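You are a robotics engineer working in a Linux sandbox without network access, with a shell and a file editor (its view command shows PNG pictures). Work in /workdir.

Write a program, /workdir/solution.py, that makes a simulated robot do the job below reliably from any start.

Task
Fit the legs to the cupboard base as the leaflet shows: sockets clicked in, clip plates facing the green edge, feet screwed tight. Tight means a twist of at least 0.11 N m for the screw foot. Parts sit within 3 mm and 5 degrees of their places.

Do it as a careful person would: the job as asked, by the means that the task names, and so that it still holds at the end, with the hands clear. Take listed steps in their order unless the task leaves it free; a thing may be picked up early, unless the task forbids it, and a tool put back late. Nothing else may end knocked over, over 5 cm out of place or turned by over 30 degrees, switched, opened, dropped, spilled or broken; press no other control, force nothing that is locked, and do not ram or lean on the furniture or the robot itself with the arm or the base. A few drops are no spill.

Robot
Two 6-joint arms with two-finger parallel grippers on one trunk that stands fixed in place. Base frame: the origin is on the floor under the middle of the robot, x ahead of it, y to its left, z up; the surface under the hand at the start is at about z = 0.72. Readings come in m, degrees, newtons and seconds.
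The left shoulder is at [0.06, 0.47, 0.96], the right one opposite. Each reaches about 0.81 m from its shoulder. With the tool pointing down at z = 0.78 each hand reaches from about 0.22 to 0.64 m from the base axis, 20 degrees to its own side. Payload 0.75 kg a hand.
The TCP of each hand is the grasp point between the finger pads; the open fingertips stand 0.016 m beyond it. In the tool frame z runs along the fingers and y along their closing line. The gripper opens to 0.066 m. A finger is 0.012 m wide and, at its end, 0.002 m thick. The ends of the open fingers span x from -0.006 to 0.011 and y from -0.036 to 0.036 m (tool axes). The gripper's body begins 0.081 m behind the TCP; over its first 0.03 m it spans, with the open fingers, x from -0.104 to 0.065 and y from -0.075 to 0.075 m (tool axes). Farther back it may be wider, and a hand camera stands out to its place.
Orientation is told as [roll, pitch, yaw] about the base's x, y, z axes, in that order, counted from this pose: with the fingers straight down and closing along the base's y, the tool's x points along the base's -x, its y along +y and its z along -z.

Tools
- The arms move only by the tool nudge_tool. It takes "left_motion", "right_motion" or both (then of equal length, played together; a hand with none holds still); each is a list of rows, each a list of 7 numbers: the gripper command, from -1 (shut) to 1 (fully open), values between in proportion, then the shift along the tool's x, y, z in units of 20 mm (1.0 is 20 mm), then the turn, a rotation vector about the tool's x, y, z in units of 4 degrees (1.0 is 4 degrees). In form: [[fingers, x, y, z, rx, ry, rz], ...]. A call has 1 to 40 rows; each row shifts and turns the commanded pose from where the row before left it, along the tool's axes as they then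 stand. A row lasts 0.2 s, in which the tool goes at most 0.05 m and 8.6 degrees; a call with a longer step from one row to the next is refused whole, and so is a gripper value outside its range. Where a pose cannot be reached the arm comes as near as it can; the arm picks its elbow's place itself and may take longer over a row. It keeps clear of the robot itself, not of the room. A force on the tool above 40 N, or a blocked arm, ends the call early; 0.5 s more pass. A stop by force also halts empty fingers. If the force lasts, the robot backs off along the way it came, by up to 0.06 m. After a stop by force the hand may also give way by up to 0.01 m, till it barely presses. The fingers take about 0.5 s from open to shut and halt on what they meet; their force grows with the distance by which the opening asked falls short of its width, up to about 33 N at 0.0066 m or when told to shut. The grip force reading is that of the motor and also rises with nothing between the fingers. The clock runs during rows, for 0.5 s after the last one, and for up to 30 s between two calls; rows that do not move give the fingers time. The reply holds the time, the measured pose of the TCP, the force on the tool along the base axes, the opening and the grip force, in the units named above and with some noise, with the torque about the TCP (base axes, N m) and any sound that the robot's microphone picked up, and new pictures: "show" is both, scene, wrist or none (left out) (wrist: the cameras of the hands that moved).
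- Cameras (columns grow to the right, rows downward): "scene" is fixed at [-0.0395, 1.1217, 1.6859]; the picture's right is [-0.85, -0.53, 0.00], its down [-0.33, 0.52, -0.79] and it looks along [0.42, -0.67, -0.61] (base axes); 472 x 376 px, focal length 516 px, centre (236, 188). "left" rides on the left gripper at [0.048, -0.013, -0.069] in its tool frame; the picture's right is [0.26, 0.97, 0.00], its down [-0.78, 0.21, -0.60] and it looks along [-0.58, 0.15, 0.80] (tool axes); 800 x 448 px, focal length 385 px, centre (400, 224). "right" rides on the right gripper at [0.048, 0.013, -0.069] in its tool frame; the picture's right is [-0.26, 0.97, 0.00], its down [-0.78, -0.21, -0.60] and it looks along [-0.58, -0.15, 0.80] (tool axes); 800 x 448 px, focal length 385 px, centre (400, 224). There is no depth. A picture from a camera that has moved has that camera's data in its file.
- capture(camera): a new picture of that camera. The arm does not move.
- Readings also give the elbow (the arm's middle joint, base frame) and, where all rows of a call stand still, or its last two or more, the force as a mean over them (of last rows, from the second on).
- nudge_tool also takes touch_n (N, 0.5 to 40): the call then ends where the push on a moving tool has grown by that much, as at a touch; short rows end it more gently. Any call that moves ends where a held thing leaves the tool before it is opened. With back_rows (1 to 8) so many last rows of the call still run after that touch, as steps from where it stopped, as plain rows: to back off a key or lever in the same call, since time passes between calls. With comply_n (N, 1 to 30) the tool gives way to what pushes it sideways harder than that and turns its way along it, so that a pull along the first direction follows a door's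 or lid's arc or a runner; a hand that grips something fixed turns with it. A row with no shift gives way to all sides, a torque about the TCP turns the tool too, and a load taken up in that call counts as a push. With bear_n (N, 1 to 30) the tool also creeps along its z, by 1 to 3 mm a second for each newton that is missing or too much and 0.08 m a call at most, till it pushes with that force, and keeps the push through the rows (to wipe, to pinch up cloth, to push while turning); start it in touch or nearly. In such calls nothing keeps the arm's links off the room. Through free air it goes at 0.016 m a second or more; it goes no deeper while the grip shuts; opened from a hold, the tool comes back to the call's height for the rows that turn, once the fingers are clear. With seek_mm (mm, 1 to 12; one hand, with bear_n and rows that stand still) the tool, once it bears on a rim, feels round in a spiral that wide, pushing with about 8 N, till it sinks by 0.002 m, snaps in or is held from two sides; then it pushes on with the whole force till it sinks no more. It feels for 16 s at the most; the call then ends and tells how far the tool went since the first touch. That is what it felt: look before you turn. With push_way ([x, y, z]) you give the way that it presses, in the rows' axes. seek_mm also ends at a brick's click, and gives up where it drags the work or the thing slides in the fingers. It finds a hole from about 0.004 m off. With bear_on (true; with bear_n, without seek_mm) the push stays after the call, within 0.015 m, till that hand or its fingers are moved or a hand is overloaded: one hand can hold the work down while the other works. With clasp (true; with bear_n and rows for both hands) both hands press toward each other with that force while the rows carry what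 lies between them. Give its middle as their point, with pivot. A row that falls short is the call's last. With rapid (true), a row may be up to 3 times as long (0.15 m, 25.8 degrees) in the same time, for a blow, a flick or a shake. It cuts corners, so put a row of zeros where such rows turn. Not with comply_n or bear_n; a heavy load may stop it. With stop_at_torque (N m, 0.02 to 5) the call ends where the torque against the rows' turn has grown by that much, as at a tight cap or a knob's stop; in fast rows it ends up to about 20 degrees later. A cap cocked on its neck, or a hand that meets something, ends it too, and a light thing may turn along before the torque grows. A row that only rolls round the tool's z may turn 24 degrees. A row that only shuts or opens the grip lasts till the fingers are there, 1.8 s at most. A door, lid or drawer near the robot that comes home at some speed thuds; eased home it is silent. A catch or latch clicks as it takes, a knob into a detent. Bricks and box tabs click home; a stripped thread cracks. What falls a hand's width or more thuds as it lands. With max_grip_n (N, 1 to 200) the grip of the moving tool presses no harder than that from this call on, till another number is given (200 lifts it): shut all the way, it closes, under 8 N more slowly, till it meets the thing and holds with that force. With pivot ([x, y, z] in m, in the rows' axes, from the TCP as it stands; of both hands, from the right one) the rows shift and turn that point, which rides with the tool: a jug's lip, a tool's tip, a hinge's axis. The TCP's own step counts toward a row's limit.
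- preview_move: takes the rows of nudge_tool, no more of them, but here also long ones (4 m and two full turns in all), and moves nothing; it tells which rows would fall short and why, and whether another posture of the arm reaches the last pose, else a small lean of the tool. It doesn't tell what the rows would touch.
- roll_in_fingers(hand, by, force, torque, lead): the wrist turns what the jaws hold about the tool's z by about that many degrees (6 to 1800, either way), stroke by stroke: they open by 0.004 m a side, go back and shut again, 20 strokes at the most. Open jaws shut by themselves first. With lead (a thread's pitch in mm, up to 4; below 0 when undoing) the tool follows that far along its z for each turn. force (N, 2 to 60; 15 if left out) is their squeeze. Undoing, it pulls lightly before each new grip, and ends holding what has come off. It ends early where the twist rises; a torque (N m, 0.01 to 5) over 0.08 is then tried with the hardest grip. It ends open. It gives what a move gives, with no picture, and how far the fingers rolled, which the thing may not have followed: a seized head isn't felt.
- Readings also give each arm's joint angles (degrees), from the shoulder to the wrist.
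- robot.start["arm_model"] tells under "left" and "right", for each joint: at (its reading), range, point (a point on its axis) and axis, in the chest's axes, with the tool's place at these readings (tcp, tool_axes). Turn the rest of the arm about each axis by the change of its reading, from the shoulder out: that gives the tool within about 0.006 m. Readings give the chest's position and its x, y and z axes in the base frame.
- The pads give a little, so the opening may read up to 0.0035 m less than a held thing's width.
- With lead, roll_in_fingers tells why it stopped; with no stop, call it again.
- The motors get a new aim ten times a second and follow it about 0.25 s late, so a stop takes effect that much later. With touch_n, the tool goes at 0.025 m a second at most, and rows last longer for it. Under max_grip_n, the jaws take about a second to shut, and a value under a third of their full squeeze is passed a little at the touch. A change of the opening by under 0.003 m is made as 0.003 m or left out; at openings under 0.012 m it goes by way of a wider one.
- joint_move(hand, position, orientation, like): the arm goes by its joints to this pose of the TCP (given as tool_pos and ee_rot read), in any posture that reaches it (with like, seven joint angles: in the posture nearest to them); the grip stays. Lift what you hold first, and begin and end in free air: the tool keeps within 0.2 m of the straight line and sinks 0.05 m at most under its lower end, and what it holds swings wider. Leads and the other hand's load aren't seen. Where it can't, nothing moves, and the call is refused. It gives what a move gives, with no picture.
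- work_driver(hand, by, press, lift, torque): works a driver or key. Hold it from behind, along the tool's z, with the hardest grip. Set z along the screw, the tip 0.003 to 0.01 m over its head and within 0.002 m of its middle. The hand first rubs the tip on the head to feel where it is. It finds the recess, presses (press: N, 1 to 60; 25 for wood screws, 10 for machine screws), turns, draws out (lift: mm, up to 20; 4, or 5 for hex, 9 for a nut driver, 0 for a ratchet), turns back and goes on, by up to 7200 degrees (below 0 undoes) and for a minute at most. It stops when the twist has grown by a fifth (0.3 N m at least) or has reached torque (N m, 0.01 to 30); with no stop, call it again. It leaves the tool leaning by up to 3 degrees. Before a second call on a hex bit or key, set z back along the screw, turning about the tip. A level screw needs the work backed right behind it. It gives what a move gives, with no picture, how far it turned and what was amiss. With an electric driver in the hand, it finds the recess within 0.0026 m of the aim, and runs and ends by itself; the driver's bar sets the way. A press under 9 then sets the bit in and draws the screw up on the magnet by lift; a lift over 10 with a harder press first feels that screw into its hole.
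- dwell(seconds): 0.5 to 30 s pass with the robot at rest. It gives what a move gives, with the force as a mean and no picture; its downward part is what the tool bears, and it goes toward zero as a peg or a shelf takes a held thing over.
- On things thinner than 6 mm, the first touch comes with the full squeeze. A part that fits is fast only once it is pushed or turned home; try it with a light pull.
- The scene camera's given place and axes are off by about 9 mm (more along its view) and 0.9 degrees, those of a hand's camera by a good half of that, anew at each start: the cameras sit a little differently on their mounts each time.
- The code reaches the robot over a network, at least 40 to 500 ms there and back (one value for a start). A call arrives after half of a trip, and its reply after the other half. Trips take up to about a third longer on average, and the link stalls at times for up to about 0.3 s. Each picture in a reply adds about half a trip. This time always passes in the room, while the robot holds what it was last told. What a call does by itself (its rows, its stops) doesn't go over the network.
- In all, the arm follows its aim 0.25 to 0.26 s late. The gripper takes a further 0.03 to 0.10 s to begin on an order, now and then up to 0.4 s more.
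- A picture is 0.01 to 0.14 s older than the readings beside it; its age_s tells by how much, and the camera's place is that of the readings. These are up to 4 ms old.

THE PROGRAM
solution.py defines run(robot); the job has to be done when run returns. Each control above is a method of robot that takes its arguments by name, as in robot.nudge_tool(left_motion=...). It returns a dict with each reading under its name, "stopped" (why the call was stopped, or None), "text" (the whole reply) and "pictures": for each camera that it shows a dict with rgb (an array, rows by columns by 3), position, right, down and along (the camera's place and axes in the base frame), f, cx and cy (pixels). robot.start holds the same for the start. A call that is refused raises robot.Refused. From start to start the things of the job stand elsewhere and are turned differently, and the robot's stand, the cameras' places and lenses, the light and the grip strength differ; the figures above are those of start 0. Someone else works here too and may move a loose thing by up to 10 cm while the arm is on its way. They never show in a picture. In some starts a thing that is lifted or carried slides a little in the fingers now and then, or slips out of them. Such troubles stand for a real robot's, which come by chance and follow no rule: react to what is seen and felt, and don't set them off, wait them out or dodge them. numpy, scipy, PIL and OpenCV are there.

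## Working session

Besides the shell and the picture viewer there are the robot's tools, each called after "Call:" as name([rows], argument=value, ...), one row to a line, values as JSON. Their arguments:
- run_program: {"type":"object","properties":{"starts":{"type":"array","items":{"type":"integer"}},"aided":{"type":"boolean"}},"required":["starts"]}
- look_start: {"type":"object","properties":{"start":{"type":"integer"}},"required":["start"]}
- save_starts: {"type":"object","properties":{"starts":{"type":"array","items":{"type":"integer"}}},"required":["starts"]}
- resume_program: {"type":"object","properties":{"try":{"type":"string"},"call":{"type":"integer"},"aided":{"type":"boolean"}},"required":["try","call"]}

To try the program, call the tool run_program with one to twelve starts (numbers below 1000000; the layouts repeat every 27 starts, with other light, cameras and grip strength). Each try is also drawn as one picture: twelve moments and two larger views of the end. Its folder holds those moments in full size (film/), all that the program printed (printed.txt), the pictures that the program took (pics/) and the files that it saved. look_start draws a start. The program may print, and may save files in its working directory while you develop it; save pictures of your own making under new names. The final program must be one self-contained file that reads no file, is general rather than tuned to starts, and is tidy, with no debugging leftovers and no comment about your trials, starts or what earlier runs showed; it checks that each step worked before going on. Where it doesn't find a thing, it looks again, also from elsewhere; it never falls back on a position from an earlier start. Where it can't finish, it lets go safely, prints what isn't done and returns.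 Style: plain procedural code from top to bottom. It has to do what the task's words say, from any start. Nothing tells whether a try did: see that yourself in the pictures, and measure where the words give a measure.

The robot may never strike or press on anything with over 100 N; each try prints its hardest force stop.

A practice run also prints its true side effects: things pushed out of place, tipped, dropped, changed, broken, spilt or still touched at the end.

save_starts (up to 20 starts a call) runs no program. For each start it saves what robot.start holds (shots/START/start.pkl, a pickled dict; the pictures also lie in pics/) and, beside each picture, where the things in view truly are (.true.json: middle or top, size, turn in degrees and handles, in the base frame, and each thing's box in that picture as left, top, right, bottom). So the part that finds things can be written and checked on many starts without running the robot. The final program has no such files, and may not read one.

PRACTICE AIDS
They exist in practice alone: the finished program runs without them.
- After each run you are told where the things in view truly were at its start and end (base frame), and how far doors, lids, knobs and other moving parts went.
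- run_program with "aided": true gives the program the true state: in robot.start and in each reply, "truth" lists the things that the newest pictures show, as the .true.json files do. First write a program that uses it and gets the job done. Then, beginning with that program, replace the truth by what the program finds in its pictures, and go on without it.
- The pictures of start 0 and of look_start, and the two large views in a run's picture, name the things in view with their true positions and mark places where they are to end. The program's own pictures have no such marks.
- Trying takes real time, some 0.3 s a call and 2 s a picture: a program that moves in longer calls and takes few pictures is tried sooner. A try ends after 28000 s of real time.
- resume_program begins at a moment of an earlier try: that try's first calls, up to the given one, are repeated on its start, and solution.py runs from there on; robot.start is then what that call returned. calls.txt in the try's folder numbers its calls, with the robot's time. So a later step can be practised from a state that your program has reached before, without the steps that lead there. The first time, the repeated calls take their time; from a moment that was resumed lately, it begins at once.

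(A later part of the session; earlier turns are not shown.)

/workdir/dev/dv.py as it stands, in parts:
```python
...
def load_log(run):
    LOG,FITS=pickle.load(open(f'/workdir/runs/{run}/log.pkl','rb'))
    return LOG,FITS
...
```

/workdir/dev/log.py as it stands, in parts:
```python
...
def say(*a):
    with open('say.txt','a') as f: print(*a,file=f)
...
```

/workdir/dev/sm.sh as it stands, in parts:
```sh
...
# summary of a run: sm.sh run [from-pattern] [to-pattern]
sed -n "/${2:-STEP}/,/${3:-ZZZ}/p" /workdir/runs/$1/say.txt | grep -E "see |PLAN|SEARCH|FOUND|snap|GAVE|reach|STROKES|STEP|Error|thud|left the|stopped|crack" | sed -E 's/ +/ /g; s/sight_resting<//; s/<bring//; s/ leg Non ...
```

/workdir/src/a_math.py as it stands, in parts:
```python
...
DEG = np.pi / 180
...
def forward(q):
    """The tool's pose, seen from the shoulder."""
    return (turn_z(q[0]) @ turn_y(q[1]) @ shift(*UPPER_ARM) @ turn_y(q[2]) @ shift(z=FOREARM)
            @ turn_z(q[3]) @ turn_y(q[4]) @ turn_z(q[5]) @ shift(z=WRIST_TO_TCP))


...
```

```bash
cd /workdir && python - <<'E'
import re,glob
for f in sorted(glob.glob('runs/01[34]*/say.txt')):
    t=open(f).read(); out=[]
    for m in re.split(r'\nSTEP ',t)[1:]:
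        name=m.split('\n')[0]; out.append(f"{name[0]}{name[-1]}:{m.count('see sight_held<put_on_leg')}/{m.count('PLAN')}")
    print(f,' '.join(out))
E
sed -n '/STEP socket 0/,/STEP socket 1/p' runs/014_start0/say.txt | sed -E 's/ +/ /g; s/<put_on_leg//; s/<bring//; s/ leg None//; s/sight_resting<//' | cut -c1-150 | head -60
```

```text
runs/013_start2/say.txt s0:0/2 s1:1/1 s2:0/1 s3:0/1 t0:0/1 t1:0/1
runs/013_start5/say.txt s0:0/2 s1:0/2 s2:0/2 s3:0/1 t0:0/1 t1:0/1
runs/014_start0/say.txt s0:0/1 s1:0/1 s2:0/1 s3:0/1 t0:0/1 t1:0/1 t2:0/1 t3:0/1 c2:0/2 c3:0/2 f0:14/12
runs/014_start2/say.txt s0:1/3 s1:0/1 s2:0/1 s3:0/1 t0:0/1 t1:0/1 t2:0/1 t3:0/1 c2:0/1 c3:3/1 f0:0/1
runs/014_start3/say.txt s0:0/2 s1:1/1 s2:0/1 s3:0/1 t0:1/1 t1:0/1 t2:0/1 t3:0/1 c2:0/2 c3:0/12
runs/014_start4/say.txt s0:0/2 s1:13/11
STEP socket 0
 state 33
PLAN socket [ 96. -88.] cpu 0.3 left cost 6.7 tilt 50 from [ 25.5 290.2 760.3] relay None
#34 travel<park<travel r t103 n24 [-283.4 -575.1 975.9] q [ 0 -28 132 1 78 -1] F [ 6 -1 1] w65.9 
#35 travel<take_hold l t108 n20 [ 39.4 332.6 814. ] q [ 12 64 45 -41 100 126] F [-14 -3 2] w60.0 
 see take_hold socket ok worth 0.64 71/95 moved [-0.4 -0.9 1. 0.8 -0.4 -0.3] lean 0.5 TRUE [ 25 290 761] tilt 0 yaw -90.0 err [ 0.1 -0.8 0.3]
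#36 take_hold l t110 n6 [ 28.2 297. 782.5] q [ 8 62 54 -42 91 129] F [14 4 -5] w60.0 
#37 take_hold l t111 n3 [ 25.5 289.1 775.1] q [ 7 62 56 -42 90 129] F [12 2 -4] w60.0 
#38 set_fingers<take_hold l t112 n1 [ 25.6 287.9 775.2] q [ 7 62 56 -42 90 129] F [11 2 0] w37.8 
#39 carry_to l t114 n6 [ 24.8 288. 808.8] q [ 7 58 56 -42 93 126] F [ 8 1 -5] w37.8 low [ 24.5 289.2 773.9] 
#40 travel<hover_over l t120 n27 [ 97.3 -88. 821. ] q [-38 61 48 -4 21 10] F [ 2 -2 2] w37.8 low [ 96.6 -87.1 786.1] 
 see sight_held<hover_over socket ok worth 0.69 204/280 moved [ 0.4 -0.5 0.8 0.2 -0.5 -0. ] lean 0.9 TRUE [ 96 -87 807] tilt 1 yaw -23.0 err [ 0.9 -0.
#41 carry_to l t122 n6 [ 96.6 -87.2 793.6] q [-38 64 48 -5 19 11] F [-10 7 3] w37.8 low [ 96.3 -86.8 759.5] 
#42 settle l t123 n1 [ 96.6 -87.7 793.7] q [-38 64 48 -8 19 13] F [-8 7 2] w37.8 low [ 96. -87.7 759.6] 
#43 carry_to l t125 n4 [ 98.7 -89.3 787.2] q [-38 65 47 -7 17 12] F [-16 12 8] w37.6 low [ 98.5 -89.6 753.1] 
#44 press_home l t126 n4 [ 94.7 -86.3 784.8] q [-38 64 49 -7 17 12] F [ 9 -6 13] w37.8 low [ 94.3 -86.2 750.7] 
#45 press_home l t128 n2 [ 94.8 -86.1 783.7] q [-38 65 48 -6 18 11] F [-8 4 19] w37.6 low [ 94.1 -85.7 749.6] 
#46 press_home l t129 n2 [ 96.2 -87. 781.7] q [-38 66 46 -5 20 11] F [-11 7 23] w37.6 low [ 95. -86.3 747.6] 
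#47 press_home l t130 n2 [ 96.2 -87.1 781.7] q [-38 66 46 -6 20 11] F [-6 5 24] w37.6 low [ 95. -86.4 747.6] 
#48 press_home l t131 n3 [ 96.2 -87.1 781.6] q [-38 66 45 -6 21 11] F [-9 8 22] w37.6 low [ 95. -86.3 747.5] 
#49 press_home l t132 n3 [ 96.5 -87.2 781.3] q [-38 66 44 -5 22 10] F [-8 8 21] w37.6 low [ 95. -86.3 747.3] 
#50 press_home l t134 n5 [ 96.5 -87.3 781.3] q [-38 66 44 -5 22 10] F [ 3 -2 22] w37.6 low [ 95. -86.4 747.3] 
#51 press_home l t136 n5 [ 96.5 -87.3 781.3] q [-38 66 44 -5 22 10] F [ 2 0 21] w37.6 low [ 95. -86.4 747.3] 
#52 press_home l t137 n6 [ 96.3 -87.5 781.2] q [-38 66 44 -4 22 10] F [ 8 -4 19] w37.6 low [ 94.9 -86.3 747.2] ['heard: snap']
#53 ease<draw_back<let_go l t140 n7 [ 96.2 -87.4 781.3] q [-38 66 44 -5 22 10] F [ 0 -1 -2] w37.6 low [ 94.7 -86.2 747.3] 
#54 set_fingers<draw_back<let_go l t141 n1 [ 96.6 -85.9 779.6] q [-38 66 44 -4 22 10] F [ 8 -7 -1] w59.7 
#55 draw_back<let_go l t143 n7 [ 60.9 -54.7 818.3] q [-37 52 62 -3 23 9] F [ 9 -8 -4] w59.7 
 see let_go socket leg 0 ok worth 0.83 145/175 moved [ 0.1 -0.2 1.6 -3. -2.5 1.4] lean 1.5 TRUE [ 96 -87 768] tilt 2 yaw -24.0 err [-0.6 -0. 0.5]
DONE socket 0
STEP socket 1
```

```bash
cd /workdir && grep -E "^#(25[3-9]|26[0-9]|27[0-5]|44[7-9]|45[0-3]|48[0-9]) " runs/014_start0/say.txt | sed -E 's/ +/ /g; s/<put_on_leg//; s/<bring//' | cut -c1-170; cd dev; python - <<'E'
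from dv import *
for r in ('013_start2','013_start5','014_start0','014_start2','014_start3','014_start4'):
    LOG,F=load_log(r)
    print(r,[(round(l[l['hand']+'_grip_width']*1e3,1)) for l in LOG if l['tag'].startswith('set_fingers<take')])
E
```

```text
#253 travel<park<travel l t530 n13 [-279. 356.1 980.6] q [ 0 -28 130 0 78 0] F [ 6 -1 2] w59.9 
#254 travel<take_hold r t535 n22 [ 4.8 -337. 812.6] q [ 13 39 99 82 44 -123] F [-7 -3 3] w65.7 
#255 take_hold r t537 n6 [ 18.6 -302.7 786.5] q [ 17 45 92 84 41 -122] F [-6 -2 4] w65.7 
#256 take_hold r t538 n3 [ 21. -291.9 780.5] q [ 18 47 90 84 40 -121] F [-8 -3 3] w65.7 
#257 settle<take_hold r t539 n1 [ 21.8 -291.9 780.6] q [ 18 47 90 83 40 -121] F [-7 -2 3] w65.7 
#258 settle<take_hold r t540 n1 [ 23.7 -293.1 780.6] q [ 17 47 90 84 41 -121] F [-6 -2 3] w65.7 
#259 set_fingers<take_hold r t541 n1 [ 25.4 -292.6 781.8] q [ 17 47 90 85 40 -122] F [-3 0 2] w48.5 
#260 carry_to r t543 n6 [ 22.3 -294.3 814.6] q [ 18 42 92 81 40 -116] F [ 7 2 -4] w48.5 low [ 21.8 -296.1 774.5] 
#261 travel<hover_over r t547 n16 [ 97.4 -88.5 932.4] q [41 60 32 -3 33 3] F [10 8 1] w48.5 low [ 97.4 -88.6 892.2] 
#262 carry_to r t550 n9 [ 96.6 -88.6 886.7] q [41 63 34 -3 28 2] F [-4 -3 4] w48.5 low [ 96. -89.3 846.5] 
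#263 settle r t551 n1 [ 97.5 -87.2 891. ] q [41 63 34 -3 29 2] F [-11 -10 -1] w48.5 low [ 97. -87.7 850.9] 
#264 settle r t552 n1 [ 96.9 -87.7 890.9] q [41 63 34 -3 29 2] F [11 10 -3] w48.5 low [ 96.4 -88.3 850.8] 
#265 carry_to r t554 n5 [ 97.9 -87. 885.8] q [41 63 35 -3 26 2] F [-2 0 7] w48.5 low [ 97.8 -87.1 845.7] 
#266 carry_to r t555 n4 [ 97.7 -87.8 900. ] q [41 62 33 -3 30 2] F [-2 -1 -4] w48.5 low [ 97.2 -88.2 859.9] 
#267 carry_to r t556 n3 [ 96.7 -89.4 883.5] q [41 63 35 -3 28 3] F [-4 -4 1] w48.5 low [ 96. -90.1 843.3] 
#268 settle r t558 n2 [ 96.4 -87.2 892.1] q [41 63 34 -2 29 2] F [ 0 -1 -4] w48.5 low [ 95.9 -87.6 852. ] 
#269 settle r t559 n2 [ 96.6 -88.6 886.3] q [41 63 34 -3 28 2] F [ 0 -1 2] w48.5 low [ 95.9 -89.2 846.1] 
#270 settle r t560 n1 [ 96.9 -88.3 887.8] q [41 63 34 -3 29 2] F [-7 -7 -2] w48.5 low [ 96.2 -88.8 847.6] 
#271 carry_to r t561 n3 [ 96.6 -89.1 874.2] q [41 64 35 -3 27 3] F [-1 -1 2] w48.5 low [ 96. -89.7 834. ] 
#272 carry_to r t562 n1 [ 97.1 -88.2 872.1] q [41 64 35 -3 26 3] F [-12 -10 2] w48.5 low [ 96.5 -88.7 832. ] 
#273 ease<draw_back<let_go r t563 n2 [ 98. -88.6 872.3] q [41 64 35 -4 26 4] F [ 5 4 -1] w48.5 low [ 97.3 -88.8 832.1] 
#274 set_fingers<draw_back<let_go r t564 n1 [ 97.4 -88.1 872.2] q [41 64 35 -3 26 2] F [2 2 0] w65.9 
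#275 draw_back<let_go r t566 n7 [ 60.3 -121.4 909.1] q [41 46 63 -5 16 4] F [ 8 7 -2] w65.9 
#447 travel<look<find_again l t962 n13 [-215.5 187. 890.4] q [-39 0 123 11 55 -50] F [-4 4 1] w65.9 
#448 travel<take_hold l t965 n11 [-69.2 216.8 799.2] q [-18 63 46 -2 115 -4] F [-14 4 2] w65.9 
#449 take_hold l t967 n4 [-108.3 223.2 779.5] q [-19 62 56 -3 113 -3] F [12 -5 -4] w65.9 
#450 take_hold l t968 n2 [-118.2 226.4 771.4] q [-19 61 60 -3 110 -3] F [11 -4 -5] w65.9 
#451 ease<draw_back<take_hold l t969 n3 [-122.2 230.1 775. ] q [-19 61 60 -2 112 -3] F [10 -3 8] w65.9 
#452 set_fingers<draw_back<take_hold l t970 n1 [-122.3 230.2 775. ] q [-19 61 60 -2 112 -3] F [10 -3 8] w65.9 
#453 draw_back<take_hold l t973 n9 [-81.7 224.3 808.5] q [-19 61 49 0 116 -3] F [-2 0 -3] w65.9 
#480 carry_to<set_down r t1040 n3 [-215. 0.1 760.3] q [ 63 53 69 22 26 -36] F [-6 -8 5] w47.9 low [-215. -0.1 719.9] 
#481 ease<draw_back<let_go r t1042 n2 [-213.9 -0.2 759.9] q [ 63 53 69 22 26 -35] F [ 2 5 -2] w47.9 low [-213.8 -0.3 719.6] 
#482 set_fingers<draw_back<let_go r t1043 n1 [-214.3 0.1 760.2] q [ 63 53 69 22 26 -36] F [0 1 0] w65.7 
#483 draw_back<let_go<set_down r t1046 n9 [-217.1 -34.7 812.4] q [ 61 42 81 24 26 -38] F [ 5 9 -4] w65.7 
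#484 travel<park<travel r t1051 n24 [-280.4 -574.4 980.3] q [ 0 -28 131 1 78 -1] F [6 1 1] w65.7 
#485 travel<take_hold l t1057 n25 [-234.1 -24.8 781.2] q [ -70 66 46 30 110 -139] F [-1 1 1] w65.9 
#486 take_hold l t1059 n4 [-222.7 6.8 760.8] q [ -67 62 58 30 102 -142] F [ 5 -12 -4] w65.9 
#487 take_hold l t1060 n3 [-220.2 15. 752.6] q [ -67 62 61 30 99 -143] F [ 4 -10 -6] w65.9 
#488 ease<draw_back<take_hold l t1062 n3 [-223.4 26.6 751.6] q [ -67 62 63 31 101 -142] F [ 2 -3 1] w65.9 
#489 set_fingers<draw_back<take_hold l t1062 n1 [-223.7 27.2 751.3] q [ -67 62 63 31 101 -143] F [ 1 -2 2] w65.9 
013_start2 [37.7, 37.7, 38.0, 38.4, 38.4, 30.4, 30.8]
013_start5 [38.6, 37.7, 38.6, 38.9, 38.9, 37.7, 38.6, 30.6, 29.9]
014_start0 [37.8, 37.8, 38.8, 38.2, 30.6, 30.0, 30.6, 30.6, 39.9, 39.7, 39.7, 39.7, 48.5, 47.9, 47.9, 47.9]
014_start2 [38.2, 38.4, 37.7, 38.2, 38.9, 29.9, 31.1, 30.4, 30.1, 39.8, 38.6, 48.1]
014_start3 [37.8, 37.8, 38.3, 38.9, 38.3, 30.8, 30.5, 30.0, 30.5, 30.8, 38.6]
014_start4 [38.4, 38.7, 38.1, 38.1, 38.7, 38.7, 37.8]
```

```bash
cd /workdir/dev && python - <<'E'
from dv import *
LOG,FITS=load_log('014_start0')
for i,l in enumerate(LOG):
    if l['hand']=='left' and l['aim'] is not None and (338<i<362 or 430<i<452):
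        d=(forward(l['q'])[:3,3]-forward(l['aim'])[:3,3])*1e3
        print(i+1,l['tag'][:18].ljust(18),l['n'],(l['q']/DEG).round(0),((l['q']-l['aim'])/DEG).round(1),(l['aim']/DEG)[[1,2,4]].round(1),np.round(l['left_wrist_force']),l['ex'] or '')
E
```

```text
340 travel<take_hold<b 24 [ -69.   64.   44.   30.  109. -139.] [ 0.2  0.3 -0.5  0.3  0.6  1. ] [ 63.5  44.6 108.4] [-2.  6.  2.] 
341 take_hold<bring    6 [ -67.   60.   58.   30.   99. -142.] [ 0.   2.6 -0.3 -0.2  0.4  0.6] [57.6 58.3 98.3] [  4. -12.  -5.] 
342 take_hold<bring    3 [ -67.   60.   61.   30.   96. -143.] [ 0.   2.  -0.1 -0.2 -0.1  0.3] [58.1 60.9 96.1] [ 2. -6. -3.] 
343 settle<take_hold<b 1 [ -67.   60.   61.   30.   96. -142.] [ 0.3  0.1  0.9  0.2 -0.1  0.3] [60.  59.9 96.2] [-3. 10.  2.] 
344 set_fingers<take_h 1 [ -67.   60.   61.   30.   96. -142.] [ 0.2  0.1  0.6  0.1 -0.1  0.4] [60.  59.9 96.2] [-4. 10.  2.] 
345 carry_to<bring     6 [ -67.   55.   62.   30.   99. -140.] [ 0.3  2.5 -0.2 -0.3 -0.2  0.7] [53.  62.2 98.7] [  5. -11.  -4.] 
346 travel<hover_over< 33 [-38.  60.  29.  -1.  46.   6.] [-0.1  1.7 -3.8 -0.3  1.6 -0. ] [58.4 32.5 44. ] [10. -7. 12.] 
347 carry_to<put_on_le 6 [-38.  60.  29.  -2.  43.   6.] [-0.2 -0.6 -2.8 -0.6  0.5  0.1] [60.9 31.9 42.7] [ 8. -8. 17.] 
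348 settle<put_on_leg< 4 [-38.  61.  29.  -2.  43.   7.] [-0.2 -0.9 -3.8 -1.   0.4  0.4] [61.4 32.6 43. ] [ 9. -9. 21.] 
349 settle<put_on_leg< 4 [-38.  61.  29.  -2.  44.   6.] [-0.1 -0.9 -3.9 -0.8  0.6  0.1] [61.4 32.6 43. ] [ 6. -6. 20.] 
350 settle<put_on_leg< 4 [-38.  59.  31.  -1.  42.   6.] [-0.1 -2.  -1.5 -0.5 -0.8  0. ] [61.4 32.6 42.9] [12. -9. 20.] 
351 settle<put_on_leg< 4 [-38.  59.  31.  -1.  43.   6.] [-0.3 -2.  -1.7 -0.5 -0.5  0.2] [61.4 32.7 43. ] [ 3. -4. 19.] 
352 carry_to<put_on_le 12 [-38.  59.  32.  -2.  41.   6.] [-0.2 -2.4 -2.7 -0.8 -0.1  0.1] [61.8 34.3 40.8] [ 5. -6. 22.] 
353 carry_to<put_on_le 6 [-38.  61.  28.  -2.  44.   6.] [-0.1 -0.6 -1.6 -1.  -0.1  0.6] [61.2 29.9 44.4] [10. -9. 13.] 
354 carry_to<put_on_le 6 [-38.  60.  30.  -2.  43.   6.] [ 0.2 -1.3 -3.1 -0.7  0.2  0.6] [61.4 32.6 42.9] [ 7. -5. 19.] 
355 settle<put_on_leg< 4 [-38.  60.  30.  -2.  43.   6.] [-0.  -2.  -3.2 -0.9 -0.3  0.6] [61.9 33.3 43.2] [ 13. -10.  25.] 
356 settle<put_on_leg< 4 [-38.  60.  30.  -1.  43.   6.] [-0.2 -2.  -3.1 -0.7 -0.3  0.3] [61.9 33.3 43.2] [ 2. -2. 22.] 
357 settle<put_on_leg< 4 [-38.  60.  30.  -1.  43.   6.] [-0.3 -2.1 -2.9 -0.7 -0.5 -0.1] [61.9 33.3 43.2] [ 2. -3. 24.] 
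358 settle<put_on_leg< 4 [-38.  60.  30.  -1.  43.   6.] [-0.3 -2.  -3.3 -0.9 -0.2  0.3] [61.9 33.3 43.2] [  8. -10.  25.] 
359 carry_to<put_on_le 12 [-38.  59.  32.  -2.  40.   7.] [-0.3 -3.1 -2.9 -1.  -0.7  0.6] [62.4 34.9 41. ] [ 11. -11.  29.] 
360 carry_to<put_on_le 5 [-38.  61.  28.  -1.  44.   6.] [-0.2 -1.  -2.1 -0.7 -0.2  0.2] [61.8 30.3 44.5] [ 8. -9. 17.] 
361 carry_to<put_on_le 6 [-38.  61.  29.  -1.  44.   6.] [-0.3 -2.1 -3.  -0.6 -0.3 -0.2] [62.6 31.9 43.9] [ 6. -5. 22.] 
362 settle<put_on_leg< 4 [-38.  60.  29.  -1.  43.   6.] [-0.3 -2.8 -3.2 -0.6 -0.6 -0.4] [63.2 32.4 43.9] [ 13. -10.  28.] 
432 settle<put_on_leg< 3 [-38.  56.  42.  -3.  30.   8.] [-0.1 -3.3 -3.6 -0.5 -0.5 -0.2] [59.5 45.6 30.6] [ 2. -3. 30.] 
433 settle<put_on_leg< 3 [-38.  56.  43.  -3.  30.   9.] [ 0.1 -3.6 -3.  -1.1 -0.9  0.8] [59.5 45.6 30.6] [ 1. -1. 27.] 
434 settle<put_on_leg< 3 [-38.  57.  40.  -2.  31.   7.] [ 0.  -2.5 -3.  -0.4  0.5 -0.1] [59.5 43.3 30.8] [-11.   8.  21.] 
435 settle<put_on_leg< 3 [-38.  56.  42.  -3.  30.   8.] [-0.2 -3.3 -3.4 -0.3 -0.8 -0.3] [59.5 45.6 30.6] [ 14. -11.  31.] 
436 carry_to<put_on_le 8 [-38.  56.  43.  -4.  28.   9.] [-0.1 -4.1 -3.8 -1.1 -0.6  0.6] [60.4 46.4 28.9] [ 0. -1. 33.] 
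437 carry_to<put_on_le 3 [-38.  57.  40.  -2.  32.   8.] [ 0.3 -2.1 -2.5 -0.7  0.1  0.5] [59.  42.7 31.9] [-10.   8.  17.] 
438 travel<hover_over< 34 [ -9.  56.  68. -26. 104. 149.] [-0.2  0.1 -1.  -0.1  0.7 -0.4] [ 56.3  68.9 103.3] [ 3. -1.  2.] 
439 carry_to<set_down< 4 [ -9.  60.  66. -26. 103. 150.] [-0.2  0.3 -0.4  0.1  1.6 -0.5] [ 59.3  65.9 101.2] [-12.   2.   9.] 
440 settle<set_down<se 3 [ -9.  59.  65. -26. 103. 151.] [-0.2  3.1 -0.7  0.3  1.3 -0.3] [ 55.5  65.9 101.2] [ 2.  0. -4.] 
441 settle<set_down<se 2 [ -8.  58.  66. -26. 102. 151.] [-0.2  2.9 -1.1  0.1  0.8 -0.3] [ 55.5  66.8 101.2] [12. -2. -5.] 
442 carry_to<set_down< 5 [ -8.  58.  65. -27. 102. 151.] [-0.   2.1 -0.8  0.1  1.3 -0.6] [ 56.2  65.7 100.8] [-4.  1. -1.] 
443 ease<draw_back<let 3 [ -8.  59.  66. -26. 104. 150.] [ 0.   0.3 -1.2 -0.2  0.3 -0.2] [ 58.7  66.8 103.4] [ 1. -0.  2.] 
444 set_fingers<draw_b 1 [ -9.  59.  66. -26. 104. 150.] [-0.   0.4 -1.   0.1  0.4 -0.2] [ 58.7  66.8 103.4] [-0.  0.  2.] 
445 draw_back<let_go<s 7 [ -6.  68.  46. -26. 120. 145.] [-0.3  1.5 -1.9 -0.1  1.3 -0.7] [ 66.8  47.6 118.4] [-13.   2.   4.] 
446 travel<look<find_a 22 [-10.  -6. 131.  -6.  54.  49.] [ 0.4  2.2 -1.4 -0.3  1.1  0.7] [ -8.1 131.9  53.1] [ 6. -1. -0.] 
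447 travel<look<find_a 13 [-39.   0. 123.  11.  55. -50.] [ 0.4 -0.1  0.1 -0.3  0.6  1. ] [  0.3 123.   54.7] [-4.  4.  1.] 
448 travel<take_hold<b 11 [-18.  63.  46.  -2. 115.  -4.] [-0.2  0.8 -1.   0.3  0.9  0.1] [ 62.4  46.5 113.9] [-14.   4.   2.] 
449 take_hold<bring    4 [-19.  62.  56.  -3. 113.  -3.] [ 0.1  3.3 -1.9  0.1  1.3 -0.1] [ 59.2  57.5 112. ] [12. -5. -4.] 
450 take_hold<bring    2 [-19.  61.  60.  -3. 110.  -3.] [-0.2  3.  -1.4  0.3  1.1  0.1] [ 58.2  61.4 109.1] [11. -4. -5.] 
451 ease<draw_back<tak 3 [-19.  61.  60.  -2. 112.  -3.] [ 0.  -0.4 -1.4 -0.  -0.1  0.4] [ 61.6  61.8 111.6] [10. -3.  8.] 
452 set_fingers<draw_b 1 [-19.  61.  60.  -2. 112.  -3.] [ 0.  -0.5 -1.3 -0.  -0.1  0.5] [ 61.6  61.8 111.6] [10. -3.  8.] 
```

```bash
cd /workdir && ls && ls src dev runs && wc -l src/*.py && cat src/a_math.py src/b_shapes.py
```

```text
dev
pics
runs
shots
solution.py
src
start0
dev:
cache
cal.pkl
dv.py
e1.py
e2.py
e3.py
e4.py
e5.py
exp.py
geo0.py
lib0.py
lib1.py
log.py
m2.py
mk.sh
mont.py
ov.py
ov2.py
plot.py
pp.sh
sm.sh
t1.py
t10.py
t11.py
t12.py
t13.py
t14.py
t2.py
t20.py
t21.py
t22.py
t23.py
t24.py
t25.py
t26.py
t27.py
t28.py
t29.py
t3.py
t30.py
t31.py
t32.py
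t4.py
t40.py
t5.py
t6.py
t7.py
t8.py
t9.py
x1.py
x2.py
x3.py

runs:
002_start1
004_start0
005_start1
006_start0
006_start5
006_start7
007_start3
007_start7
008_start0
008_start2
008_start3
008_start5
009_start2
010_start0
010_start2
010_start3
010_start5
011_start2
012_start0
012_start1
012_start12
012_start18
012_start22
012_start23
012_start24
012_start26
012_start3
012_start4
012_start5
012_start8
013_start2
013_start5
014_start0
014_start2
014_start3
014_start4
015_start2
016_start2
017_start2
018_start2

src:
a_math.py
b_shapes.py
c_see.py
d_move.py
e_calib.py
f_parts.py
g_plan.py
h_work.py
i_screw.py
j_run.py
  149 src/a_math.py
   81 src/b_shapes.py
  155 src/c_see.py
  176 src/d_move.py
  201 src/e_calib.py
  277 src/f_parts.py
  181 src/g_plan.py
  213 src/h_work.py
   71 src/i_screw.py
   42 src/j_run.py
 1546 total
"""Fit four legs to a cupboard base: sockets, tubes, plinth clips and screw feet, in the leaflet's order.

All places are told in the panel's frame: x from the green edge to the back, y to the left, z up from the floor.
Poses are 4 x 4 matrices, lengths are in metres and angles in radians.
"""
from functools import partial
from itertools import product

import cv2
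import numpy as np
from scipy.spatial.transform import Rotation

cv2.setNumThreads(1)
MM = 0.001
DEG = np.pi / 180
HANDS = ("left", "right")
OTHER = {"left": "right", "right": "left"}
SIDE = {"left": 1, "right": -1}
WORK_AHEAD = 0.52


# ---------------------------------------------------------------- poses

def pose(rotation=None, place=(0, 0, 0)):
    T = np.eye(4)
    if rotation is not None:
        T[:3, :3] = rotation
    T[:3, 3] = place
    return T


def shift(x=0.0, y=0.0, z=0.0):
    return pose(None, (x, y, z))


def turn_z(angle):
    c, s = np.cos(angle), np.sin(angle)
    return np.array([[c, -s, 0, 0], [s, c, 0, 0], [0, 0, 1, 0], [0, 0, 0, 1.0]])


def turn_y(angle):
    c, s = np.cos(angle), np.sin(angle)
    return np.array([[c, 0, s, 0], [0, 1, 0, 0], [-s, 0, c, 0], [0, 0, 0, 1.0]])


def inverse(T):
    return pose(T[:3, :3].T, -T[:3, 3] @ T[:3, :3])


def moved(T, points):
    return np.asarray(points) @ T[:3, :3].T + T[:3, 3]


def from_step(step):
    """The pose of a shift and a rotation vector."""
    return pose(cv2.Rodrigues(np.array(step[3:6], float))[0], step[:3])


def to_step(T):
    return np.r_[T[:3, 3], Rotation.from_matrix(T[:3, :3]).as_rotvec()]


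def length(vector):
    return float(np.linalg.norm(vector))


def wrapped(angle):
    return (angle + np.pi) % (2 * np.pi) - np.pi


def heading(vector):
    return float(np.arctan2(vector[1], vector[0]))


def lean(T):
    """How far the z axis of a pose is from upright."""
    return float(np.arccos(np.clip(T[2, 2], -1, 1)))


def between(A, B, share):
    return A @ from_step(to_step(inverse(A) @ B) * share)


# ---------------------------------------------------------------- the arms' geometry

UPPER_ARM = np.array([0.05955, 0.0, 0.3])
FOREARM = 0.3
WRIST_TO_TCP = 0.1997
SHOULDERS = {"left": np.array([0.06, 0.47, 0.96]), "right": np.array([0.06, -0.47, 0.96])}
FINGERS_DOWN = turn_y(np.pi)


def forward(q):
    """The tool's pose, seen from the shoulder."""
    return (turn_z(q[0]) @ turn_y(q[1]) @ shift(*UPPER_ARM) @ turn_y(q[2]) @ shift(z=FOREARM)
            @ turn_z(q[3]) @ turn_y(q[4]) @ turn_z(q[5]) @ shift(z=WRIST_TO_TCP))


def backward(T):
    """The joint angles for a tool pose seen from the shoulder; the elbow is straight where it is too far."""
    wrist = T[:3, 3] - T[:3, 2] * WRIST_TO_TCP
    upper, bent = length(UPPER_ARM), np.arctan2(UPPER_ARM[0], UPPER_ARM[2])
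    elbow = np.arccos(np.clip((wrist @ wrist - upper ** 2 - FOREARM ** 2) / (2 * upper * FOREARM), -1, 1))
    waist = heading(wrist)
    shoulder = (np.arctan2(np.hypot(wrist[0], wrist[1]), wrist[2]) - bent
                - np.arctan2(FOREARM * np.sin(elbow), upper + FOREARM * np.cos(elbow)))
    rest = (turn_z(waist) @ turn_y(shoulder + elbow + bent)).T[:3, :3] @ T[:3, :3]
    return np.array([waist, shoulder, elbow + bent, np.arctan2(rest[1, 2], rest[0, 2]),
                     np.arccos(np.clip(rest[2, 2], -1, 1)), np.arctan2(rest[2, 1], -rest[2, 0])])


def weight_on(q):
    """About what torque the arm's own weight puts on each joint."""
    pitch = q[1] + q[2]
    wrist = 0.8 * (np.sin(pitch) * np.cos(q[4]) + np.cos(pitch) * np.sin(q[4]) * np.cos(q[3]))
    elbow = 3.75 * np.sin(pitch) + wrist
    return np.array([0, 6.2 * np.sin(q[1] + 0.2) + elbow, elbow, 0, wrist, 0])


def aimed(toward, tilt):
    """Fingers that lean from straight down by tilt toward a heading, and close along a level line."""
    return turn_z(toward) @ turn_y(-tilt) @ FINGERS_DOWN


def read_joints(reply, hand):
    rotation = Rotation.from_euler("xyz", reply[hand + "_ee_rot"], degrees=True).as_matrix()
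    return backward(pose(rotation, np.array(reply[hand + "_tool_pos"]) - SHOULDERS[hand]) @ FINGERS_DOWN)


def picture_pose(picture):
    u, _, v = np.linalg.svd(np.array([picture["right"], picture["down"], picture["along"]], float).T)
    return pose(u @ v, picture["position"])


# An arm's model: six joint offsets, the shoulder's place, the camera's shift and turn, and the sag of three joints.

def true_tool(model, q):
    sag = np.array([0, model[15], model[16], 0, model[17], 0])
    return shift(*model[6:9]) @ forward(q + model[:6] + sag * weight_on(q))


def true_camera(model, mount, q):
    return true_tool(model, q) @ mount @ from_step(model[9:15])


def joints_for(model, tool):
    q = backward(shift(*-model[6:9]) @ tool) - model[:6]
    return q - np.array([0, model[15], model[16], 0, model[17], 0]) * weight_on(q)


# ---------------------------------------------------------------- the kit's shapes

def ring(radius, z, count=40, centre=(0, 0)):
    angles = np.arange(count) * 2 * np.pi / count
    return np.c_[centre[0] + radius * np.cos(angles), centre[1] + radius * np.sin(angles), np.full(count, z)]


def drum(radius, low, high):
    return np.vstack([ring(radius, low), ring(radius, high)])


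def block(xs, ys, zs):
    return np.array([(x, y, z) for x in xs for y in ys for z in zs], float)


TABLE_Z, BOARD_Z, PANEL_Z = 0.72, 0.738, 0.756
PANEL_FACE = np.array([(-0.132, -0.132, PANEL_Z), (0.14, -0.132, PANEL_Z), (0.14, 0.132, PANEL_Z), (-0.132, 0.132, PANEL_Z)])
HOLES = [np.array([x, y, PANEL_Z]) for x in (0.096, -0.096) for y in (-0.088, 0.088)]
HOLE_RIMS = [ring(0.0078, PANEL_Z, 24, hole)[::-1] for hole in HOLES]

# The board, the panel in its jig, and the two holders: their spans along x and y, and their tops.
LEVELS = [((-0.165, 0.165), (-0.37, 0.37), BOARD_Z), ((-0.152, 0.152), (-0.144, 0.144), 0.748),
          ((-0.14, 0.14), (-0.132, 0.132), PANEL_Z), ((0, 0.137), (0.178, 0.317), 0.75), ((0, 0.137), (-0.317, -0.178), 0.764)]

# Each part's frame has its origin at its lower end and z along its axis; a clip's plate lies toward its x.
COUNTS = {"socket": 4, "tube": 4, "clip": 2, "foot": 4}
DRUMS = {"socket": [(0.0072, 0, 0.01), (0.029, 0.01, 0.014), (0.02, 0.014, 0.042)],
         "tube": [(0.016, 0, 0.085)],
         "foot": [(0.0116, 0, 0.024), (0.0191, 0.024, 0.039), (0.025, 0.039, 0.046)]}
BORES = {"socket": (0.0165, 0.042), "tube": (0.0123, 0.085)}
# The ways in which the round parts can rest: leaning by so many degrees, and sunk so deep into a hole.
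STANDING = [("socket", 0, 0.01), ("socket", 0, 0), ("tube", 0, 0), ("foot", 0, 0.024), ("foot", 0, 0)]
FALLEN = [("socket", 25, 0), ("socket", 108, 0), ("socket", 180, 0), ("tube", 90, 0), ("foot", 71, 0), ("foot", 180, 0)]
CLIP_ANGLES = np.linspace(-149, 149, 21) * DEG
CLIP_RING = [np.array([(r * np.cos(a), r * np.sin(a), z) for r in (0.0165, 0.02) for a in pair for z in (0, 0.018)])
             for pair in zip(CLIP_ANGLES[::2], CLIP_ANGLES[2::2])]
CLIP_PLATE = block((0.0265, 0.0302), (-0.022, 0.022), (0, 0.026))
PIECES = {kind: [drum(*one) for one in drums] for kind, drums in DRUMS.items()}
PIECES["foot"][0] = np.vstack([ring(0.0092, 0), drum(0.0116, 0.0024, 0.024)])
PIECES["foot"][2] = np.vstack([ring(0.0191, 0.0378), drum(0.025, 0.0391, 0.045), ring(0.024, 0.046)])
PIECES["clip"] = CLIP_RING + [block((0.018, 0.0265), (-0.0075, 0.0075), (0, 0.018)), CLIP_PLATE]
MIDDLES = {"socket": (0, 0, 0.021), "tube": (0, 0, 0.0425), "clip": (0, 0, 0.009), "foot": (0, 0, 0.023)}


def arc(radius, z):
    return np.c_[radius * np.cos(CLIP_ANGLES), radius * np.sin(CLIP_ANGLES), np.full(len(CLIP_ANGLES), z)]


def ground_under(points):
    heights = np.full(points.shape[:-1], TABLE_Z)
    for (x0, x1), (y0, y1), top in LEVELS:
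        heights[(points[..., 0] > x0) & (points[..., 0] < x1) & (points[..., 1] > y0) & (points[..., 1] < y1)] = top
    return heights


def lowest(kind, T):
    return min(moved(T, piece)[:, 2].min() for piece in PIECES[kind])


def middle(part):
    return moved(part["pose"], MIDDLES[part["kind"]])


def outside_by(kind, points):
    """How far points in a round part's frame lie outside it."""
    out = np.hypot(points[:, 0], points[:, 1])
    return np.min([np.maximum(out - radius, np.maximum(low - points[:, 2], points[:, 2] - high))
                   for radius, low, high in DRUMS[kind]], axis=0)


def finger_blades(opening):
    blade = np.vstack([block((-0.0014, 0.0086), (0, 0.0016), (0.0172,)), block((-0.018, 0.018), (0.0045, 0.0223), (-0.03,))])
    return [(blade + (0, opening / 2, 0)) * (1, side, 1) for side in (-1, 1)]


def finger_pieces(opening):
    blade = np.vstack([block((-0.0014, 0.0086), (0, 0.0016), (0.0172,)), block((-0.03, 0.025), (0.007, 0.037), (-0.063,))])
    knuckle = drum(0.013, 0.005, 0.027)[::2, [0, 2, 1]] + (0.0145, 0, -0.0455)
    root = block((-0.03, 0.024), (0.006, 0.03), (-0.08, -0.05))
    return [(piece + (0, opening / 2, 0)) * (1, side, 1) for side in (-1, 1) for piece in (blade, knuckle, root)]
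```

```bash
cd /workdir && cat src/c_see.py
```

```text
# ---------------------------------------------------------------- fitting outlines to pictures

def new_view(picture, camera):
    """A picture with its camera. In "tone" all that is light or coloured stands out from the black parts."""
    rgb = cv2.GaussianBlur(np.asarray(picture["rgb"], np.float32), (0, 0), 0.8)
    layers = {"rgb": rgb, "grey": rgb.mean(axis=2), "blue": rgb[..., 2], "tone": 2 * rgb.max(axis=2) - rgb.min(axis=2)}
    return {**{name: np.minimum(layer + 0.5, 255).astype(np.uint8) for name, layer in layers.items()},
            "camera": camera, "f": picture["f"], "centre": np.array([picture["cx"], picture["cy"]]) - 0.5,
            "hidden": np.zeros(rgb.shape[:2], np.uint8)}


def pixels(view, points):
    """Pixels of points that are given in the camera's frame."""
    return view["centre"] + view["f"] * points[..., :2] / np.maximum(points[..., 2:], 0.004)


def sample(image, at):
    at = np.asarray(at, np.float32)
    flat = at.reshape(-1, 2)
    flat = np.vstack([flat, np.zeros((-len(flat) % 256 or 256, 2), np.float32)]).reshape(-1, 256, 2)
    values = cv2.remap(image, flat, None, cv2.INTER_LINEAR, borderMode=cv2.BORDER_REPLICATE).astype(np.float32)
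    return values.reshape((-1,) + image.shape[2:])[:at.size // 2].reshape(at.shape[:-1] + image.shape[2:])


def inside(view, at, margin=4):
    rows, columns = view["grey"].shape
    return ((at[..., 0] > margin) & (at[..., 0] < columns - 1 - margin)
            & (at[..., 1] > margin) & (at[..., 1] < rows - 1 - margin))


def paint(view, T, pieces, mask=None):
    """The pixels that the convex pieces of a thing at T cover."""
    mask = np.zeros_like(view["hidden"]) if mask is None else mask
    seen = inverse(view["camera"]) @ T
    for piece in pieces:
        points = moved(seen, piece)
        if points[:, 2].max() > 0.01:
            corners = cv2.convexHull(np.round(pixels(view, points) * 4).astype(np.int32))
            cv2.fillConvexPoly(mask, corners, 255, shift=2)
    return mask


def widened(mask, by):
    return cv2.dilate(mask, cv2.getStructuringElement(cv2.MORPH_ELLIPSE, (2 * by + 1,) * 2))


def grid_pixels(view, xs, ys, z):
    """The pixels of a level grid of points, and which of these are in sight."""
    here = moved(inverse(view["camera"]), np.stack(np.broadcast_arrays(xs[:, None], ys[None, :], z), axis=-1))
    at = pixels(view, here)
    return at, inside(view, at) & (here[..., 2] > 0.05) & (sample(view["hidden"], at) == 0)


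def along_edges(view, seen, starts, ends):
    """Points along edges a few pixels apart, with the picture's direction to the right of each edge."""
    a, b = moved(seen, starts), moved(seen, ends)
    spans = np.linalg.norm(pixels(view, b) - pixels(view, a), axis=1)
    reached = np.cumsum(np.clip(spans, 0, 900))
    marks = np.arange(1.5, reached[-1], 3.0)
    edge = np.searchsorted(reached, marks)
    share = ((reached[edge] - marks) / np.clip(spans[edge], 1e-6, 900))[:, None]
    points = ends[edge] + share * (starts[edge] - ends[edge])
    here = moved(seen, points)
    run = pixels(view, here + 0.01 * (b - a)[edge]) - pixels(view, here)
    run /= np.linalg.norm(run, axis=1, keepdims=True) + 1e-12
    ahead = here[:, 2] > 0.015
    return points[ahead], np.c_[-run[:, 1], run[:, 0]][ahead]


def silhouette(view, T, pieces):
    """Points on the outline of a thing, with the outward direction in the picture."""
    seen = inverse(view["camera"]) @ T
    starts, ends = [], []
    for piece in pieces:
        hull = cv2.convexHull(pixels(view, moved(seen, piece)).astype(np.float32), clockwise=True, returnPoints=False)[:, 0]
        starts.append(piece[hull])
        ends.append(piece[np.roll(hull, -1)])
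    points, outward = along_edges(view, seen, np.vstack(starts), np.vstack(ends))
    free = sample(paint(view, T, pieces), pixels(view, moved(seen, points)) + 2.0 * outward) < 100
    return points[free], outward[free]


def loop_edges(view, T, loop):
    """Points along a loop that runs anticlockwise round a face, with the direction away from that face."""
    return along_edges(view, inverse(view["camera"]) @ T, loop, np.roll(loop, -1, axis=0))


def find_edges(image, at, outward, sense, reach):
    """Search across each point for an edge; sense 1 is bright outside, -1 dark outside, 0 either."""
    steps = np.arange(-reach - 3, reach + 3.1, 0.5)
    values = sample(image, at[:, None] + steps[None, :, None] * outward[:, None])
    rise = values[:, 3:] - values[:, :-3]
    rise = np.where(sense[:, None] == 0, np.abs(rise), rise * sense[:, None])
    middle = steps[3:] - 0.75
    best = 2 + np.argmax((rise * np.exp(-0.5 * (middle / (reach + 1.0)) ** 2))[:, 2:-2], axis=1)
    index = np.arange(len(at))
    a, b, c = rise[index, best - 1], rise[index, best], rise[index, best + 1]
    offset = middle[best] + 0.5 * np.clip(0.5 * (a - c) / np.minimum(a - 2 * b + c, -1e-6), -1, 1)
    return offset, np.where((b >= a) & (b >= c), b, 0)


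def fit(views, A, B, outline, spread, reaches, channel="grey"):
    """Move a thing at A @ B by a small step between the two, till its outline lies on the pictures' edges.

    outline(view, T) gives points, their outward directions and the sense of each edge; spread is the step's
    covariance beforehand. Returned are the pose, the step, what the pictures alone say of it, and how many
    outline points were in sight and on an edge.
    """
    step, prior = np.zeros(6), np.linalg.inv(spread)
    known, told, on_edge, in_sight = np.zeros((6, 6)), np.zeros(6), 0, 0
    for reach in reaches:
        slopes, offsets, in_sight = [], [], 0
        frame = A @ from_step(step)
        for view in views:
            points, outward, sense = outline(view, frame @ B)
            seen = inverse(view["camera"]) @ frame
            local = moved(B, points)
            here = moved(seen, local)
            at = pixels(view, here)
            keep = inside(view, at) & (sample(view["hidden"], at) == 0)
            if not keep.any():
                continue
            in_sight += int(keep.sum())
            offset, strength = find_edges(view[channel], at[keep], outward[keep], sense[keep], reach)
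            good = (strength > 4) & (sample(view["hidden"], at[keep] + offset[:, None] * outward[keep]) == 0)
            here, normal, local = here[keep][good], outward[keep][good], local[keep][good]
            pull = np.c_[normal, -(normal * here[:, :2]).sum(axis=1) / here[:, 2]] * view["f"] / here[:, 2:]
            pull = pull @ seen[:3, :3]
            slopes.append(np.c_[pull, np.cross(local, pull)])
            offsets.append(offset[good])
        if not slopes:
            break
        J, r = np.vstack(slopes), np.concatenate(offsets)
        change = np.zeros(6)
        for scale in np.array([1.0, 0.6, 0.35, 0.2, 0.2]) * (reach + 1.0):
            weights = 1 / (1 + ((r - J @ change) / scale) ** 2) ** 2 / max(1.5, 0.6 * reach) ** 2
            known, told = J.T @ (J * weights[:, None]), J.T @ (weights * r)
            change = np.linalg.solve(known + prior, told - prior @ step)
        on_edge = int((np.abs(r - J @ change) < max(1.0, reach - 1.0)).sum())
        told = told + known @ step
        step = to_step(from_step(step) @ from_step(change))
    return {"pose": A @ from_step(step) @ B, "step": step, "known": known, "told": told,
            "on_edge": on_edge, "in_sight": in_sight, "share": on_edge / max(in_sight, 1)}


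def spread_of(shifts, turns):
    return np.diag(np.r_[np.ones(3) * shifts, np.ones(3) * turns] ** 2)


def panel_outline(view, T):
    edges = [loop_edges(view, T, PANEL_FACE)] + [loop_edges(view, T, hole) for hole in HOLE_RIMS]
    points, outward = (np.vstack(column) for column in zip(*edges))
    return points, outward, -np.ones(len(points))
```

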